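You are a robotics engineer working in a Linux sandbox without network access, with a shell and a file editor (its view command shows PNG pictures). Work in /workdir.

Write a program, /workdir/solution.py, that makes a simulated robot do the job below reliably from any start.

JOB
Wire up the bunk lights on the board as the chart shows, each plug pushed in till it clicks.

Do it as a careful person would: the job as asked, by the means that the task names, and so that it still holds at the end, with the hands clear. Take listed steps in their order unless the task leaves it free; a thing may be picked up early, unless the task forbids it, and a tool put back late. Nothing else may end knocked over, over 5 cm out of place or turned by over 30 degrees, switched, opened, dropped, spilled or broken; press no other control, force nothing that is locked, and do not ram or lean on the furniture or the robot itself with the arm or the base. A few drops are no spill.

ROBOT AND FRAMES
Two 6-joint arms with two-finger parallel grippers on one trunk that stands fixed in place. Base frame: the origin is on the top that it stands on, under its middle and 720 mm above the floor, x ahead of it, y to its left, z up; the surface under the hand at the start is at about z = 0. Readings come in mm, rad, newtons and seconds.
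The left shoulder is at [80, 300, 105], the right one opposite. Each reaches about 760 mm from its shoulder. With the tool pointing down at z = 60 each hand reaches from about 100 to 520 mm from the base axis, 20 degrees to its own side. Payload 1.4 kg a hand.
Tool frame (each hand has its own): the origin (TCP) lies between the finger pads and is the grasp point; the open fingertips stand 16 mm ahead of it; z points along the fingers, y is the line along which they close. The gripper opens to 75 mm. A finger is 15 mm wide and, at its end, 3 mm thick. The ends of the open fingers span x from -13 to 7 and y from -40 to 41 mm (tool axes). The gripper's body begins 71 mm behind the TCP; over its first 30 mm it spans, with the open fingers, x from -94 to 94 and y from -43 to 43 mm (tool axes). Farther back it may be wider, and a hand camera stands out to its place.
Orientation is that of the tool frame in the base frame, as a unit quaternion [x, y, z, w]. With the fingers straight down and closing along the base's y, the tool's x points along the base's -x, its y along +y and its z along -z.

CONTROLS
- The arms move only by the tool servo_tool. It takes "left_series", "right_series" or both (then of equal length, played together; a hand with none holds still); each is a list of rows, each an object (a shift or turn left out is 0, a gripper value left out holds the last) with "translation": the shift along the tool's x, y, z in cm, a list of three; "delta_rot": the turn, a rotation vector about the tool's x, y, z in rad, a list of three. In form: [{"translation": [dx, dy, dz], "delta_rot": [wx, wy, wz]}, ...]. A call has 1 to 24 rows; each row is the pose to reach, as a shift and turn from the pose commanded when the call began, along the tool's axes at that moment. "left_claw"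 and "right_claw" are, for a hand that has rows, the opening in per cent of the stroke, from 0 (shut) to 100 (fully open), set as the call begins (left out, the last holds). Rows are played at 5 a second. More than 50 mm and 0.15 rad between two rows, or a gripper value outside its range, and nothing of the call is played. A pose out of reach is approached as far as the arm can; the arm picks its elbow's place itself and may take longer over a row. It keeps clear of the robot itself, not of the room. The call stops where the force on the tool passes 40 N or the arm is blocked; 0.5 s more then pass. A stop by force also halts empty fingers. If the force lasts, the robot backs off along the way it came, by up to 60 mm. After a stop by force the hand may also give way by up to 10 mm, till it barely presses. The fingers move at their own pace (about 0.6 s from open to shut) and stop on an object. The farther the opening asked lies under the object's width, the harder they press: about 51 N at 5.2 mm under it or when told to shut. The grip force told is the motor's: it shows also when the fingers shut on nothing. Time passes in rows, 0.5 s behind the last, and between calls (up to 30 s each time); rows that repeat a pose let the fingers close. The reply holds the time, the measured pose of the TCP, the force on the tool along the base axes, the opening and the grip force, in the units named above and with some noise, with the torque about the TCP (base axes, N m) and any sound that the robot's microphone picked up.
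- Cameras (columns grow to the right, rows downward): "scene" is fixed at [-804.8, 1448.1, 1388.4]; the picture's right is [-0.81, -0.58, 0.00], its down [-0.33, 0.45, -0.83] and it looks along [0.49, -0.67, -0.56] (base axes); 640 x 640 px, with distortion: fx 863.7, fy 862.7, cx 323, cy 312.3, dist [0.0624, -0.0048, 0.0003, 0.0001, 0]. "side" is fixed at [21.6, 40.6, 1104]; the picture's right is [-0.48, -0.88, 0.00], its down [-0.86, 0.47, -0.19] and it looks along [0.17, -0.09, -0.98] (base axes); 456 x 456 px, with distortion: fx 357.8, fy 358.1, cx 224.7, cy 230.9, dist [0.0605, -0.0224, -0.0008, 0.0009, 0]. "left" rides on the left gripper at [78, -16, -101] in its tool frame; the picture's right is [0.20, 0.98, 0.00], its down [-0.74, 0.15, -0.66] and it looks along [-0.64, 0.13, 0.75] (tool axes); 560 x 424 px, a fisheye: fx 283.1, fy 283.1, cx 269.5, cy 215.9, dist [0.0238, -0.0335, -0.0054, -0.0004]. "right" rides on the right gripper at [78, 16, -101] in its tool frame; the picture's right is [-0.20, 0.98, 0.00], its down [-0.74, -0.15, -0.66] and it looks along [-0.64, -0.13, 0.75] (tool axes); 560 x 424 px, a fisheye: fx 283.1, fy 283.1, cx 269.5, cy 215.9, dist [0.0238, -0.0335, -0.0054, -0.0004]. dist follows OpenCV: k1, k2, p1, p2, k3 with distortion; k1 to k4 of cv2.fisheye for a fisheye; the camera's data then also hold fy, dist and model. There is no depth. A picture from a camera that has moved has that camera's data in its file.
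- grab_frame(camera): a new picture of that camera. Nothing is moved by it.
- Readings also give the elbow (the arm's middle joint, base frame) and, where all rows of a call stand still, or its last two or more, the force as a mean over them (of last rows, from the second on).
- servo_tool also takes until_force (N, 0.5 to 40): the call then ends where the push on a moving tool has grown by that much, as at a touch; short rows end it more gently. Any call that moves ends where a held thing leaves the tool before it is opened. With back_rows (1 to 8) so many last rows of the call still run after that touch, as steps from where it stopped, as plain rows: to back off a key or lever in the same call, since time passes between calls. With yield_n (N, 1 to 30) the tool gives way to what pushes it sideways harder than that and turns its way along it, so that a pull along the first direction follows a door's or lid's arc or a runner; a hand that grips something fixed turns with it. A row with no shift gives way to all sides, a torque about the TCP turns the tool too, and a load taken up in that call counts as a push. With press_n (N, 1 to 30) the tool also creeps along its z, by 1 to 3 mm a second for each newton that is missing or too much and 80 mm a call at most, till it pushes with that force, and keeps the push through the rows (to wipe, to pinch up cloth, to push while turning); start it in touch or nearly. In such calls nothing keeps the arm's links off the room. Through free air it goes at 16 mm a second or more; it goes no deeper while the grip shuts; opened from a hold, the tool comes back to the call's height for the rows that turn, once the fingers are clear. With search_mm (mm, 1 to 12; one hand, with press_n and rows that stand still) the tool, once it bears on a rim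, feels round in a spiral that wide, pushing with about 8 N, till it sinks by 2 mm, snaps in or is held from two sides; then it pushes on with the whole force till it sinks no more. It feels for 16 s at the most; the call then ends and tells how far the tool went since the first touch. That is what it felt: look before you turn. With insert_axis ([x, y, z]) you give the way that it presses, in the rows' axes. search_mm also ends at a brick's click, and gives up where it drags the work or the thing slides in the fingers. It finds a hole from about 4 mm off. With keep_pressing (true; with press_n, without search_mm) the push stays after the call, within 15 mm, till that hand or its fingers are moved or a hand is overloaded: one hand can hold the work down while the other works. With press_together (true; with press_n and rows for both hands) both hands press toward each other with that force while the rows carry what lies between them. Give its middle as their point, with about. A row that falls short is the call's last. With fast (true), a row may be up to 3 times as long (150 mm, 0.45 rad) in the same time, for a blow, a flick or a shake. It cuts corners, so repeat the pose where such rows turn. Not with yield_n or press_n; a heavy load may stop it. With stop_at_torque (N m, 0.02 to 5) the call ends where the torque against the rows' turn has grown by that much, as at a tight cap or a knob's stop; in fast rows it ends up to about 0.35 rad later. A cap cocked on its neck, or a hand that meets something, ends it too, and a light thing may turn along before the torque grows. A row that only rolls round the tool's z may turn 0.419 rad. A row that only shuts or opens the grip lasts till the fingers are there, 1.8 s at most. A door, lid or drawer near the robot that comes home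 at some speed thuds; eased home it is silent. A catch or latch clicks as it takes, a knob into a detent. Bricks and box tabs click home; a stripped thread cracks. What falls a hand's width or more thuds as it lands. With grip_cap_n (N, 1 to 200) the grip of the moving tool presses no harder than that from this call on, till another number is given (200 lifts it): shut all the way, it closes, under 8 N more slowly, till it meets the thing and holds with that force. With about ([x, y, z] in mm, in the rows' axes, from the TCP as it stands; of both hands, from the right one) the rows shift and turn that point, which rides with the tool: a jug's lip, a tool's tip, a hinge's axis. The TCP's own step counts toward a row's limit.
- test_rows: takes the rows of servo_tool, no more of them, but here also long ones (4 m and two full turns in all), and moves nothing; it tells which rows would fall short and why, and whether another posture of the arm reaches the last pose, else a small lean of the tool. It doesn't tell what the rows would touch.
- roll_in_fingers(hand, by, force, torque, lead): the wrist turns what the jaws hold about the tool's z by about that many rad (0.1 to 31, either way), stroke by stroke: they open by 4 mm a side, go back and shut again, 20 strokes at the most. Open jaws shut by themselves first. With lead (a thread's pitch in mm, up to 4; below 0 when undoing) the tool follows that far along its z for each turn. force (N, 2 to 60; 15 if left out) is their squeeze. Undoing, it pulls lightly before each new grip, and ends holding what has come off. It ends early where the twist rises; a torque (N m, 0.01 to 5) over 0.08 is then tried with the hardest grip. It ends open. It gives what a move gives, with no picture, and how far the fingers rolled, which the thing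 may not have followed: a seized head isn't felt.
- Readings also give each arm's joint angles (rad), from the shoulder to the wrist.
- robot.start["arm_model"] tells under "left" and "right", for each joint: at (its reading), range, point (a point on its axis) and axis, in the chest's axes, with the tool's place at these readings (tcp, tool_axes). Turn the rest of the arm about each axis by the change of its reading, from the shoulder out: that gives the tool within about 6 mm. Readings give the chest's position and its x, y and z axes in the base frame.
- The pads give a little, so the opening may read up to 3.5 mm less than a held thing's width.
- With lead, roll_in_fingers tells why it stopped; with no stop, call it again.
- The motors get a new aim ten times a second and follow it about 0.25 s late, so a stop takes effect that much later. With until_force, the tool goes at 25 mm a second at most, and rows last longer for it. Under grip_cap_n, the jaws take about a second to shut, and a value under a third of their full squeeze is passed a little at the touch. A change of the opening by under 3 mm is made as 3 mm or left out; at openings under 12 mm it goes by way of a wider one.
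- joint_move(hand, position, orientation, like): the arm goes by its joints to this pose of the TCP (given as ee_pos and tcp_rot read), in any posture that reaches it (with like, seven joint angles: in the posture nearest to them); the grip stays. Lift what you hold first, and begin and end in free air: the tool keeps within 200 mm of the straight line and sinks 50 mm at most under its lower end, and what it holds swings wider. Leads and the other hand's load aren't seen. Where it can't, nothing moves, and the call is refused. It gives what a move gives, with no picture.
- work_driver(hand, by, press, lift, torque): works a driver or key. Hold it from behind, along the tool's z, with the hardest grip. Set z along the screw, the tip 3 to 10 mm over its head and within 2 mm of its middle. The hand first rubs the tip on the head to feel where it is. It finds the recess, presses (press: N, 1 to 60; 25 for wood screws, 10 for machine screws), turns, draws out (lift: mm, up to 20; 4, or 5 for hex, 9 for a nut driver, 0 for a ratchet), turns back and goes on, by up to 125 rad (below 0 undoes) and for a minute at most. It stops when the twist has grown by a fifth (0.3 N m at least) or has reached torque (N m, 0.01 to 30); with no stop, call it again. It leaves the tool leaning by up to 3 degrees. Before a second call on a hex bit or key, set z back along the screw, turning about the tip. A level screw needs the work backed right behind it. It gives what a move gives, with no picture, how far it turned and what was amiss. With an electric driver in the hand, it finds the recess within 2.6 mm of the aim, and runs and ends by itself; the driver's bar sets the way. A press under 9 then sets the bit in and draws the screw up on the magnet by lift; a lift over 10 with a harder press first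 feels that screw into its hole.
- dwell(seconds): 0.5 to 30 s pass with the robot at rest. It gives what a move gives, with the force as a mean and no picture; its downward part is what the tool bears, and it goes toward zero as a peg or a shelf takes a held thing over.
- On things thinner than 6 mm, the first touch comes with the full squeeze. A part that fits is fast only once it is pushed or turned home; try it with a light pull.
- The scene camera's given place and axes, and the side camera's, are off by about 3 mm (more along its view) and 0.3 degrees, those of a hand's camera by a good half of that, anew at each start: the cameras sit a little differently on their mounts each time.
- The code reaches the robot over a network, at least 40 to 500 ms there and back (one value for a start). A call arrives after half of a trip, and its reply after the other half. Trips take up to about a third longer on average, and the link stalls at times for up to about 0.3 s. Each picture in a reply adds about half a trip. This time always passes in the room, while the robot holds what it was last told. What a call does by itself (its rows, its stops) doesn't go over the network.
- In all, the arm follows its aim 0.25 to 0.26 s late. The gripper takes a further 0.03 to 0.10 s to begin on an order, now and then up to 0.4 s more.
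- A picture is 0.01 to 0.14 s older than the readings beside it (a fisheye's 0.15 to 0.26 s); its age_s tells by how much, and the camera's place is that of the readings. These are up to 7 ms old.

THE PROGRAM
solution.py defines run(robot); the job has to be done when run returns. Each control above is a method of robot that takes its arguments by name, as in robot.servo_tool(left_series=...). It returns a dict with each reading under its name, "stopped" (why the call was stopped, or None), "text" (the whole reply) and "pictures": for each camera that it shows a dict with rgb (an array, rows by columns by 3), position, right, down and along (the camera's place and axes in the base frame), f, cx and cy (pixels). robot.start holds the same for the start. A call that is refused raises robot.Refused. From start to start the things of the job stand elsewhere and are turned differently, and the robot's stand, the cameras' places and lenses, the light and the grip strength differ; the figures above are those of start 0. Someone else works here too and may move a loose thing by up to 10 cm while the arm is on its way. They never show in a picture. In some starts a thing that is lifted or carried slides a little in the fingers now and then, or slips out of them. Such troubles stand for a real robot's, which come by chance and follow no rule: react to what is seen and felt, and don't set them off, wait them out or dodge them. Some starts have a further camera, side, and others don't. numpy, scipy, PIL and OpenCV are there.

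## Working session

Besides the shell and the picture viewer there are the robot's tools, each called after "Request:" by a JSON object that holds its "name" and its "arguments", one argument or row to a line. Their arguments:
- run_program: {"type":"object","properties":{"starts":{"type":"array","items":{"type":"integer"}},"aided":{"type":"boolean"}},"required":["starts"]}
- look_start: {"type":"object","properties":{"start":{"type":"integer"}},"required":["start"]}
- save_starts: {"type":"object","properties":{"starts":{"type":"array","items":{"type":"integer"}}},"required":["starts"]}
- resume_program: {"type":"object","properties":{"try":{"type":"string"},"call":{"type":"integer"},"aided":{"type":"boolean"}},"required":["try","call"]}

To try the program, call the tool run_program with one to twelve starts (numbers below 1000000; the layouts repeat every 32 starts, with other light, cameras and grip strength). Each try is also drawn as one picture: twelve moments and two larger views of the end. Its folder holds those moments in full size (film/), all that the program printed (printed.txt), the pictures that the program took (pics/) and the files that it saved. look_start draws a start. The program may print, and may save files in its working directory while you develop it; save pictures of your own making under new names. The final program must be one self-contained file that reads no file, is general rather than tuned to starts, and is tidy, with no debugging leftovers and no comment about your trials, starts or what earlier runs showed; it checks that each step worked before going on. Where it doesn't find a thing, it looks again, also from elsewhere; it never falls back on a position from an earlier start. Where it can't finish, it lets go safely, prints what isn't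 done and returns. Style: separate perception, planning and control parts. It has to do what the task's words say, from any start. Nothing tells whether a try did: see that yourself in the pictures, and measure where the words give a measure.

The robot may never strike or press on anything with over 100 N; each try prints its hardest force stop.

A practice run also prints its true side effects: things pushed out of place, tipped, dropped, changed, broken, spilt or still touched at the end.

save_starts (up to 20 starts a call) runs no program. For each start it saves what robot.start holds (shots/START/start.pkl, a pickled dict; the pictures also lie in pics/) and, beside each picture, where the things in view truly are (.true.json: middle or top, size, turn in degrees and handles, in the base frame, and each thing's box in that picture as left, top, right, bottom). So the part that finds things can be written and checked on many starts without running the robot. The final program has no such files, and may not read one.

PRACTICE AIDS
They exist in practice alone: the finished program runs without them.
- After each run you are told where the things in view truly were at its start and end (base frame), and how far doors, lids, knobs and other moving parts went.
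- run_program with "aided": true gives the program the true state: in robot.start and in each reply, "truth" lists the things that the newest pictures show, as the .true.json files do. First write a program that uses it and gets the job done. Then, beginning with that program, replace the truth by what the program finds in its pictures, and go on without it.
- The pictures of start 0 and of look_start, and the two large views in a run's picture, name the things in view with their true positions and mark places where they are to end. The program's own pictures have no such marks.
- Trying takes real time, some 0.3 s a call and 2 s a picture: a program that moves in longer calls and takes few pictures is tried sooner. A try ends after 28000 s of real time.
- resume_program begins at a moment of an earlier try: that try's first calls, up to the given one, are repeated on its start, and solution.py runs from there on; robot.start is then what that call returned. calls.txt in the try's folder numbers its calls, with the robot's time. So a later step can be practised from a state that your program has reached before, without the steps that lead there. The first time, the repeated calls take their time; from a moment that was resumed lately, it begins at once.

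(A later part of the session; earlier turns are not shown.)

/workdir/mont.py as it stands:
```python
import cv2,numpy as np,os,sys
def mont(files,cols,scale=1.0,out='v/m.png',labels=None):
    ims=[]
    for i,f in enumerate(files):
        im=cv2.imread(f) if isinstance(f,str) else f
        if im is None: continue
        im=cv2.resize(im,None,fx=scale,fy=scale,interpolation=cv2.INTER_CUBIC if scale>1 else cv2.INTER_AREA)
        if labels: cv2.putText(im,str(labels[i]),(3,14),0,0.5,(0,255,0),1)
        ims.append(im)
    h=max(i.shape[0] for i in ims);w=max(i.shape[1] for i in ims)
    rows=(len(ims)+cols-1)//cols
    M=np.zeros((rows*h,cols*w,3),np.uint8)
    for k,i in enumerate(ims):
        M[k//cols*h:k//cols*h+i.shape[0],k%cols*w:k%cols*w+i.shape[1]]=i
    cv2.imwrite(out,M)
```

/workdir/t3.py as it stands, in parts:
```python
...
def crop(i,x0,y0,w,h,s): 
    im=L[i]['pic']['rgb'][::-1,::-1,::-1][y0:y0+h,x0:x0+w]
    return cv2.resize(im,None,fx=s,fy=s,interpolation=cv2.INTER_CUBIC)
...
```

```bash
cd /workdir; grep -v " cal " runs/013_start0/notes.txt | cut -c1-190; echo; grep -v " cal " runs/013_start5/notes.txt | cut -c1-190
```

```text
#18 t33 r w26.0 ==== BEGIN yellow DIMMER OUT HUB IN 0.9 [397.4 180.6] [343.7 168.9]
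#22 t44 l w23.2 hover [396.7 180.1   5.6] -78 True Grip(tilt=28, skew=0, lean=0, cost=0.0)
#23 t47 l w23.2   settle [ 0.1 -0.5  0.2]
#25 t49 l w23.0 down share 0.71 moved [-0.3 -2.7  0. ] miss [-2.4  0.7  2.2]
#28 t53 l w11.0 held share 0.46 [-0.9  1.   0. ] pitch -1.1 tip [-0.9  1.   0.5]
#30 t57 l w11.0 held share 0.27 [-0.2  0.4  0.1] pitch 0.3 tip [-0.2  0.4 -0. ]
#30 t57 l w11.0 front DIMMER OUT [-0.3  1.   0. ] 128 False
#31 t59 l w11.0   settle [ 1.1 -0.6 -0. ]
#32 t63 l w11.0 push 20 [10.7  1.5  0. ] ['snap']
#34 t65 l w23.0 other end [344.2 169.4   5.6] [(array([400. , 126.2]), 44, False)]
#36 t69 l w23.0 hover [399.8 126.9   5.6] 45 True Grip(tilt=28, skew=0, lean=0, cost=0.0)
#37 t72 l w22.8   settle [-0.6  0.4 21.4]
#39 t74 l w22.3 down share 0.26 moved [-0.2  0.2 -0. ] miss [-0.8  1.  29.5]
#39 t74 l w22.3 PICK FAILED
#40 t77 l w23.0 other end [399.8 126.9   5.6] [(array([399.8, 126.9]), 45, True)]
#42 t79 l w22.8 hover [399.5 126.7   5.6] 45 True Grip(tilt=28, skew=0, lean=0, cost=0.0)
#43 t82 l w22.8   settle [ 1.3 -2.2 19.7]
#44 t83 l w22.5   settle [ 1.2 -2.  18.6]
#45 t85 l w22.3   settle [-0.8 -1.1 12.4]
#46 t86 l w23.0 STOP stopped in row 3 (left hand): the force on the tool passed its limit at 43 N (the readings are from after the stop); the commanded pose is now the measured one
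#47 t86 l w23.0 down share 0.61 moved [ 0.5 -0.3  0. ] miss [-2.6  4.9 31.7]
#48 t88 l w22.1   settle [-6.9  9.3 -8.6]
#49 t90 l w22.1   settle [-6.2  8.2 -7.1]
#50 t92 l w22.1   settle [-5.2  7.5 -4.1]
#52 t93 l w21.9 down share 0.31 moved [ 1.  -1.1 -0. ] miss [ 0.3 10.6  5.3]
#53 t95 l w21.9   settle [-5.6  7.6 -4. ]
#54 t97 l w21.9   settle [-5.7  6.6 -3.7]
#55 t98 l w21.9   settle [-5.   7.2 -3.9]
#57 t100 l w21.6 down share 0.09 moved [ 0.3 -0.2  0. ] miss [-0.1  8.   9.1]
#57 t100 l w21.6 PICK FAILED
#58 t103 l w22.3 other end [401.1 125.3   5.6] [(array([401.1, 125.3]), 44, True)]
#60 t105 l w22.1 hover [400.6 120.5   5.6] 44 True Grip(tilt=28, skew=0, lean=0, cost=0.0)
#61 t108 l w21.9   settle [-4.2  6.2  5.2]
#62 t109 l w21.6   settle [-4.   6.3  4. ]
#63 t111 l w21.4   settle [-3.8  6.3  3.5]
#65 t112 l w21.2 down share 0.62 moved [-2.9 -4.4 -0. ] miss [ 6.4  8.5 13.6]
#66 t115 l w21.4   settle [-1.4 10.5  0.1]
#67 t116 l w21.2   settle [-1.9  9.9  0.9]
#68 t118 l w21.2   settle [-1.9  9.   0.9]
#70 t119 l w20.7 down share 0.60 moved [-0.4 -1.7  0. ] miss [ 5.5  8.  13.3]
#71 t122 l w20.9   settle [-1.8  9.9  0.5]
#72 t123 l w20.9   settle [-2.   9.3  0.6]
#73 t125 l w20.7   settle [-1.8  8.2  0.4]
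#75 t126 l w20.5 down share 0.08 moved [ 2.7 -3.  -0. ] miss [ 7.3 25.2 15.9]
#75 t126 l w20.5 PICK FAILED
#76 t129 l w23.0 other end [397.2 114.4   5.6] [(array([397.2, 114.4]), 44, True)]
#78 t132 l w23.0 hover [397.2 114.4   5.6] 44 False Grip(tilt=28, skew=0, lean=0, cost=0.0)
#78 t132 l w23.0 other end [397.2 114.4   5.6] [(array([402.4, 126.1]), 44, False)]
#80 t135 l w23.0 hover [401.5 125.1   5.6] 44 True Grip(tilt=28, skew=0, lean=0, cost=0.0)
#81 t138 l w23.0   settle [ 7.5  4.7 27.4]
#82 t139 l w23.0   settle [ 2.6  3.5 20.4]
#83 t141 l w22.8   settle [ 2.3  3.2 19. ]
#85 t142 l w22.8 down share 0.69 moved [-4.  -2.1 -0. ] miss [ 8.5  0.9 30.3]
#86 t144 l w22.8   settle [ 5.7  6.  17.2]
#87 t146 l w22.8   settle [ 5.5  6.6 15.6]
#88 t148 l w22.8   settle [2.3 7.  9.2]
#89 t149 l w23.0 STOP stopped in row 1 (left hand): the force on the tool passed its limit at 40 N (the readings are from after the stop); the commanded pose is now the measured one
#90 t149 l w23.0 down share 0.52 moved [5.4 3.3 0. ] miss [ 5.3 13.5 12.4]
#91 t151 l w23.0 STOP stopped in row 5 (left hand): the force on the tool passed its limit at 48 N (the readings are from after the stop); the commanded pose is now the measured one
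#92 t152 l w16.1 STOP stopped in row 5 (left hand): the force on the tool passed its limit at 50 N (the readings are from after the stop); the commanded pose is now the measured one
#93 t152 l w16.1 down share 0.11 moved [-2.4 -2.3 -0. ] miss [-2.6 33.4  2. ]
#93 t152 l w16.1 PICK FAILED

#18 t37 r w25.9 ==== BEGIN yellow DIMMER OUT HUB IN 1.3 [304.4 245.8] [253.7 225.9]
#22 t50 l w23.2 hover [304.6 247.4   5.6] -71 True Grip(tilt=28, skew=0, lean=0, cost=0.0)
#23 t54 l w23.2   settle [ 0.3 -0.2 -0.3]
#25 t55 l w23.2 down share 0.45 moved [-0.5  0.5 -0. ] miss [ 0.3 -2.2 -1.6]
#28 t60 l w11.2 held share 0.49 [1.3 0.6 0.5] pitch 0.9 tip [1.3 0.6 0.1]
#30 t65 l w11.2 held share 0.18 [-0.1  0.  -0. ] pitch 0.1 tip [-0.1  0.  -0.1]
#30 t65 l w11.2 front DIMMER OUT [0.  0.9 0.1] 146 False
#31 t68 l w11.2   settle [0.1 1.1 1.9]
#32 t69 l w11.2   settle [2.1 0.5 0.4]
#33 t73 l w11.0 push 20 [ 8.  -0.6 -0.2] ['snap']
#37 t79 l w25.9 lookout 39 of 54 7 11
#37 t79 l w25.9 other end [254.8 230.6   5.6] [(array([252.7, 230.2]), -70, True)]
#39 t84 l w23.0 hover [253.3 230.1   5.6] -71 True Grip(tilt=28, skew=0, lean=0, cost=0.0)
#40 t87 l w23.0   settle [-0.3 -1.  -0.6]
#42 t89 l w23.0 down share 0.61 moved [-0.4  0.4 -0. ] miss [ 0.  -0.6 -0.5]
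#45 t93 l w11.0 held share 0.45 [0.2 0.2 0.1] pitch -0.3 tip [0.2 0.2 0.3]
#47 t98 l w11.0 held share 0.34 [0.5 0.1 0.2] pitch 1.1 tip [ 0.4  0.1 -0.3]
#47 t98 l w11.0 front HUB IN [0.1 0.6 0.2] 183 False
#48 t101 l w11.0   settle [-0.1  0.8 -0.7]
#49 t103 l w11.0   settle [0.8 0.8 0.5]
#50 t104 l w11.0   settle [-1.  -1.  -0.1]
#51 t106 l w11.0   settle [ 0.6 -0.5  0.7]
#52 t110 l w11.0 push 20 [ 6.3 -0.4  1. ] ['snap']
#54 t112 l w23.0 ==== BEGIN red DIMMER IN DRIVER OUT 3.9 [143.9 212.4] [194.2 224.5]
#56 t120 l w23.0 hover [140.9 211.3   5.6] -75 True Grip(tilt=28, skew=-10, lean=-10, cost=1.7)
#57 t123 l w23.0   settle [-0.8  0.4  0.2]
#59 t125 l w23.0 down share 0.57 moved [-0.5  2.9 -0. ] miss [ 2.  -0.8 -1. ]
#62 t129 l w10.8 held share 0.21 [ 1.8 -0.6  1.1] pitch -1.1 tip [ 1.8 -0.6  1.5]
#64 t135 l w10.8 held share 0.13 [0.3 0.6 0.3] pitch 0.6 tip [0.3 0.5 0. ]
#64 t135 l w10.8 front DIMMER IN [ 0.   0.7 -0.3] 137 False
#65 t138 l w10.8   settle [-3.3  0.5 -2.8]
#66 t139 l w10.8   settle [-3.2  1.3 -1.5]
#67 t141 l w10.8   settle [-3.3  0.2 -1.2]
#68 t143 l w10.8   settle [-3.1  0.7 -1.5]
#69 t146 l w10.8 STOP stopped in row 11 (left hand): the arm was blocked; the commanded pose is now the measured one
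#69 t146 l w10.8 push 20 [-17.7   1.7 -10.4] ['']
#70 t149 l w10.8 STOP stopped in row 9 (left hand): the arm was blocked; the commanded pose is now the measured one
#70 t149 l w10.8 push 24 [-25.4   2.2 -10.5] ['']
#72 t151 l w10.8 held share 0.35 [ 0.3  0.  -0.1] pitch 1.4 tip [ 0.2 -0.  -0.7]
#72 t151 l w10.8 front DIMMER IN [0.6 0.4 0.2] 129 False
#73 t153 l w10.8   settle [-3.   0.2 -1.6]
#74 t155 l w10.8   settle [-2.9 -0.  -1.6]
#75 t157 l w10.8   settle [-2.7  0.8 -1.5]
#76 t159 l w10.8   settle [-2.6  0.  -1.3]
#77 t162 l w10.8 STOP stopped in row 10 (left hand): the arm was blocked; the commanded pose is now the measured one
#77 t162 l w10.8 push 20 [-24.    2.   -8.4] ['']
#78 t164 l w10.8 STOP stopped in row 9 (left hand): the arm was blocked; the commanded pose is now the measured one
#78 t164 l w10.8 push 24 [-23.    1.6  -6.9] ['']
#80 t166 l w10.8 held share 0.36 [ 0.3 -0.   0.2] pitch 0.3 tip [ 0.3 -0.   0. ]
#80 t166 l w10.8 front DIMMER IN [ 0.6 -0.1  0.1] 134 False
#81 t169 l w10.8   settle [ 0.4 -0.6  1. ]
#82 t171 l w10.8   settle [ 0.3 -0.6  1.1]
#83 t172 l w10.8   settle [ 0.4 -0.3  0.9]
#84 t174 l w10.8   settle [ 0.5 -0.   1. ]
#85 t177 l w10.8 STOP stopped in row 10 (left hand): the arm was blocked; the commanded pose is now the measured one
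#85 t177 l w10.8 push 20 [ 1.6 -0.2  3.7] ['snap']
#89 t183 l w25.7 lookout 45 of 68 5 10
#89 t183 l w25.7 other end [191.8 223.4   5.6] [(array([241. , 205.4]), -139, False)]
#91 t189 l w28.8 hover [244.1 205.5   5.6] -139 True Grip(tilt=28, skew=20, lean=0, cost=2.0)
#92 t192 l w28.8   settle [ 0.4 -0.8 -0.9]
#94 t194 l w28.6 down share 0.38 moved [ 0.4  2.  -0. ] miss [ 1.4  0.7 -0.3]
#97 t198 l w10.8 held share 0.22 [ 0.5 -0.   0.2] pitch -0.1 tip [ 0.5 -0.   0.2]
#100 t205 l w10.6 held share 0.12 [0.3 0.2 0.1] pitch 0.5 tip [ 0.3  0.1 -0.1]
#100 t205 l w10.6 front DRIVER OUT [-0.2 -0.3 -0.9] 86 False
#101 t208 l w10.6   settle [-2.3  0.3  0.2]
#102 t211 l w10.6 STOP stopped in row 12 (left hand): the arm was blocked; the commanded pose is now the measured one
#102 t211 l w10.6 push 20 [-14.3  -0.7  -8.9] ['']
#103 t214 l w10.6 STOP stopped in row 9 (left hand): the arm was blocked; the commanded pose is now the measured one
#103 t214 l w10.6 push 24 [-23.6  -1.4  -9.5] ['']
#105 t216 l w10.6 held share 0.05 [0.  0.4 0.2] pitch 0.4 tip [0.  0.4 0. ]
#105 t216 l w10.6 front DRIVER OUT [-0.4  0.3 -0.5] 96 False
#106 t218 l w10.6   settle [ 0.7 -0.6  4.2]
#107 t220 l w10.6   settle [ 0.9 -0.3  3.8]
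#108 t222 l w10.6   settle [ 0.8 -1.   2. ]
#109 t224 l w10.6   settle [0.5 0.1 1.3]
#110 t226 l w10.6 STOP stopped in row 10 (left hand): the arm was blocked; the commanded pose is now the measured one
#110 t226 l w10.6 push 20 [-10.6  -0.8  -3.8] ['']
#111 t229 l w10.6 STOP stopped in row 9 (left hand): the arm was blocked; the commanded pose is now the measured one
#111 t229 l w10.6 push 24 [-1.8 -0.7 -0.8] ['']
#113 t231 l w10.6 held share 0.09 [ 0.3 -0.7 -0.1] pitch -0.3 tip [ 0.3 -0.7  0.1]
#113 t231 l w10.6 front DRIVER OUT [-1.   0.7 -1. ] 91 False
#114 t234 l w10.6   settle [ 1.6 -0.8 -1.6]
#115 t236 l w10.6   settle [ 1.2 -0.9 -1.6]
#116 t238 l w10.6   settle [-20.8   0.5  -6.6]
#117 t239 l w10.6   settle [-10.6   0.4  -5.3]
#118 t244 l w10.6 push 20 [-4.1 -0.1 -9.4] ['']
#119 t246 l w10.6 STOP stopped in row 9 (left hand): the arm was blocked; the commanded pose is now the measured one
#119 t246 l w10.6 push 24 [-21.6  -0.8 -11.9] ['']
#121 t248 l w10.6 held share 0.22 [ 0.4 -0.2  0.3] pitch -0.6 tip [ 0.4 -0.2  0.6]
#121 t248 l w10.6 front DRIVER OUT [-0.2  0.3 -0.4] 88 False
#122 t251 l w10.6   settle [ 0.4 -0.3  3.9]
#123 t253 l w10.6   settle [ 0.7 -1.1  3.7]
#124 t254 l w10.6   settle [ 1.6 -0.8  3.7]
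#125 t256 l w10.6   settle [ 1.6 -0.8  3.5]
#126 t259 l w10.6 STOP stopped in row 10 (left hand): the arm was blocked; the commanded pose is now the measured one
#126 t259 l w10.6 push 20 [-5.8 -1.7 -1.1] ['']
#127 t262 l w10.6 STOP stopped in row 9 (left hand): the arm was blocked; the commanded pose is now the measured one
#127 t262 l w10.6 push 24 [ 4.4 -1.6  1.7] ['snap']
```

```bash
cd /workdir && grep -v " cal " runs/013_start16/notes.txt | cut -c1-190 | head -90; cat > devlog.py <<'E'
from dev import *
def note(*a):pass
def load(run):
    f=open('/workdir/runs/%s/log.pkl'%run,'rb');calls=[];keeps=[]
    while True:
        try:l=pickle.load(f)
        except EOFError:break
        (keeps if l['name']=='keep' else calls).append(l)
    return calls,keeps
def pics(run,ns,cols=4,scale=1.,crop=None):
    calls,_=load(run);ims=[]
    for n in ns:
        p=list(calls[n]['rep']['pictures'].values())[0];im=p['rgb'][::-1,::-1,2::-1].copy()
        if crop: im=im[crop[1]:crop[3],crop[0]:crop[2]]
        ims.append(im)
    mont(ims,cols,scale,labels=ns)
if __name__=='__main__':
    a=sys.argv
    if a[1]=='c': pics(a[2],[int(x) for x in a[3:]],6,2.5,(220,160,350,340))
    else: pics(a[1],[int(x) for x in a[2:]],3 if len(a)>6 else 2,1. if len(a)>6 else 1.4)
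E
python3 devlog.py c 013_start5 56 59 62 64 72 80 91 94 97 100 105 113 121 28 30 47 54
```

```text
#18 t32 r w25.8 ==== BEGIN yellow HUB IN DIMMER OUT 1.4 [361.5 153.2] [410.4 173.9]
#21 t42 l w23.3 hover [360.2 152.7   5.6] -68 True Grip(tilt=28, skew=0, lean=0, cost=0.0)
#22 t45 l w23.3   settle [0.3 0.  0.1]
#24 t47 l w23.1 down share 0.66 moved [ 0.6 -0.3 -0. ] miss [-1.1 -1.2 -0.5]
#27 t50 l w10.9 held share 0.50 [0.5 0.1 0.4] pitch -1.2 tip [0.5 0.1 0.9]
#29 t55 l w10.9 held share 0.41 [0.2 0.3 0.3] pitch 0.1 tip [0.2 0.3 0.3]
#29 t55 l w10.9 front HUB IN [0.6 1.  0.3] 205 False
#30 t57 l w10.9   settle [-0.4 -0.6 -0.4]
#31 t58 l w10.9   settle [0.2 0.1 0.4]
#32 t62 l w10.9 push 20 [10.2 -0.6  0.9] ['snap']
#34 t64 l w23.1 other end [411.  173.    5.6] [(array([399.3, 149.4]), 24, False)]
#36 t68 l w23.1 hover [399.2 150.    5.6] 25 True Grip(tilt=28, skew=0, lean=0, cost=0.0)
#37 t70 l w23.1   settle [-0.7 -0.7 -0.5]
#39 t72 l w23.1 down share 0.47 moved [1.  0.6 0. ] miss [-0.2  0.6  0.1]
#42 t75 l w10.9 held share 0.36 [-0.   0.7 -0.1] pitch 0.5 tip [-0.   0.7 -0.3]
#44 t78 l w10.9 held share 0.28 [ 0.1  0.  -0. ] pitch 0.3 tip [ 0.   0.  -0.1]
#44 t78 l w10.9 front DIMMER OUT [ 0.5  0.8 -0.2] 168 False
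#45 t80 l w10.9   settle [ 0.6 -0.6  0.7]
#46 t82 l w10.9   settle [ 0.4 -0.1  0.2]
#47 t85 l w10.9 push 20 [10.  -0.9 -0.7] ['snap']
#49 t88 l w23.1 ==== BEGIN red DRIVER OUT DIMMER IN 1.7 [236.5 181.5] [195.  150.4]
#50 t93 l w23.1 STOP idth: 25.8
right_gripper_force: 0.0
right_joint angles: [-0.998, -0.014, 0.0, 1.787, 1.054, 1.545, -0.161]
right_elbow: [69.0, -314.0, 369.1]
left joints allow a turn about the tool's z of: [1.92, 0.0]
chest position: [-0.1, 0.0, 104.9]
chest axes: [[1.0, 0.0, 0.0], [0.0, 1.0, 0.0], [0.0, 0.0, 1.0]]
#51 t93 l w23.1 hover [235.6 186.2   5.6] -53 True Grip(tilt=28, skew=0, lean=0, cost=0.0)
#52 t95 l w23.1 STOP idth: 25.8
right_gripper_force: 0.0
right_joint angles: [-0.998, -0.014, 0.0, 1.787, 1.054, 1.545, -0.161]
right_elbow: [69.0, -314.0, 369.1]
left joints allow a turn about the tool's z of: [1.92, 0.0]
chest position: [-0.1, 0.0, 104.9]
chest axes: [[1.0, 0.0, 0.0], [0.0, 1.0, 0.0], [0.0, 0.0, 1.0]]
#53 t96 l w23.1 STOP idth: 25.8
right_gripper_force: 0.1
right_joint angles: [-0.998, -0.014, 0.0, 1.787, 1.054, 1.545, -0.161]
right_elbow: [69.0, -314.0, 369.1]
left joints allow a turn about the tool's z of: [1.92, 0.0]
chest position: [-0.1, 0.0, 104.9]
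chest axes: [[1.0, 0.0, 0.0], [0.0, 1.0, 0.0], [0.0, 0.0, 1.0]]
#54 t96 l w23.1 down share 0.65 moved [ 0.1 -0.3 -0. ] miss [ 1.3 -3.1 49. ]
#55 t97 l w23.1 STOP idth: 25.8
right_gripper_force: 0.0
right_joint angles: [-0.998, -0.014, 0.0, 1.787, 1.054, 1.545, -0.161]
right_elbow: [69.0, -314.0, 369.1]
left joints allow a turn about the tool's z of: [1.92, 0.0]
chest position: [-0.1, 0.0, 104.9]
chest axes: [[1.0, 0.0, 0.0], [0.0, 1.0, 0.0], [0.0, 0.0, 1.0]]
#56 t98 l w23.1 STOP idth: 25.8
right_gripper_force: 0.1
right_joint angles: [-0.998, -0.014, 0.0, 1.787, 1.054, 1.543, -0.161]
right_elbow: [69.0, -314.0, 369.1]
left joints allow a turn about the tool's z of: [1.92, 0.0]
chest position: [-0.1, 0.0, 104.9]
chest axes: [[1.0, 0.0, 0.0], [0.0, 1.0, 0.0], [0.0, 0.0, 1.0]]
#57 t98 l w23.1 down share 0.66 moved [-0.1 -0.  -0. ] miss [ 1.2 -3.2 48.9]
#58 t99 l w23.1 STOP idth: 25.8
right_gripper_force: 0.1
right_joint angles: [-0.998, -0.014, 0.0, 1.787, 1.054, 1.543, -0.161]
right_elbow: [69.0, -314.0, 369.1]
left joints allow a turn about the tool's z of: [1.92, 0.0]
chest position: [-0.1, 0.0, 104.9]
chest axes: [[1.0, 0.0, 0.0], [0.0, 1.0, 0.0], [0.0, 0.0, 1.0]]
#59 t100 l w23.1 STOP idth: 25.8
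right_gripper_force: 0.1
right_joint angles: [-0.998, -0.014, 0.0, 1.787, 1.054, 1.543, -0.161]
right_elbow: [69.0, -314.0, 369.1]
left joints allow a turn about the tool's z of: [1.92, 0.0]
chest position: [-0.1, 0.0, 104.9]
chest axes: [[1.0, 0.0, 0.0], [0.0, 1.0, 0.0], [0.0, 0.0, 1.0]]
#60 t100 l w23.1 down share 0.66 moved [-0.  -0.1 -0. ] miss [ 1.2 -3.2 48.8]
#60 t100 l w23.1 PICK FAILED
#61 t103 l w23.1 ==== BEGIN red DRIVER OUT DIMMER IN 1.7 [235.7 185.7] [193.7 155.2]
#62 t106 l w23.1 STOP dth: 25.8
right_gripper_force: 0.1
right_joint angles: [-0.998, -0.014, 0.0, 1.787, 1.054, 1.543, -0.161]
right_elbow: [69.0, -314.0, 369.1]
left joints allow a turn about the tool's z of: [1.745, 0.0]
chest position: [-0.1, 0.0, 104.9]
chest axes: [[1.0, 0.0, 0.0], [0.0, 1.0, 0.0], [0.0, 0.0, 1.0]]
#63 t106 l w23.1 hover [236.  185.6   5.6] -53 True Grip(tilt=28, skew=0, lean=0, cost=0.0)
#64 t108 l w23.1 STOP dth: 25.8
right_gripper_force: 0.1
right_joint angles: [-0.998, -0.014, 0.0, 1.787, 1.054, 1.543, -0.161]
right_elbow: [69.0, -314.0, 369.1]
left joints allow a turn about the tool's z of: [1.745, 0.0]
chest position: [-0.1, 0.0, 104.9]
```

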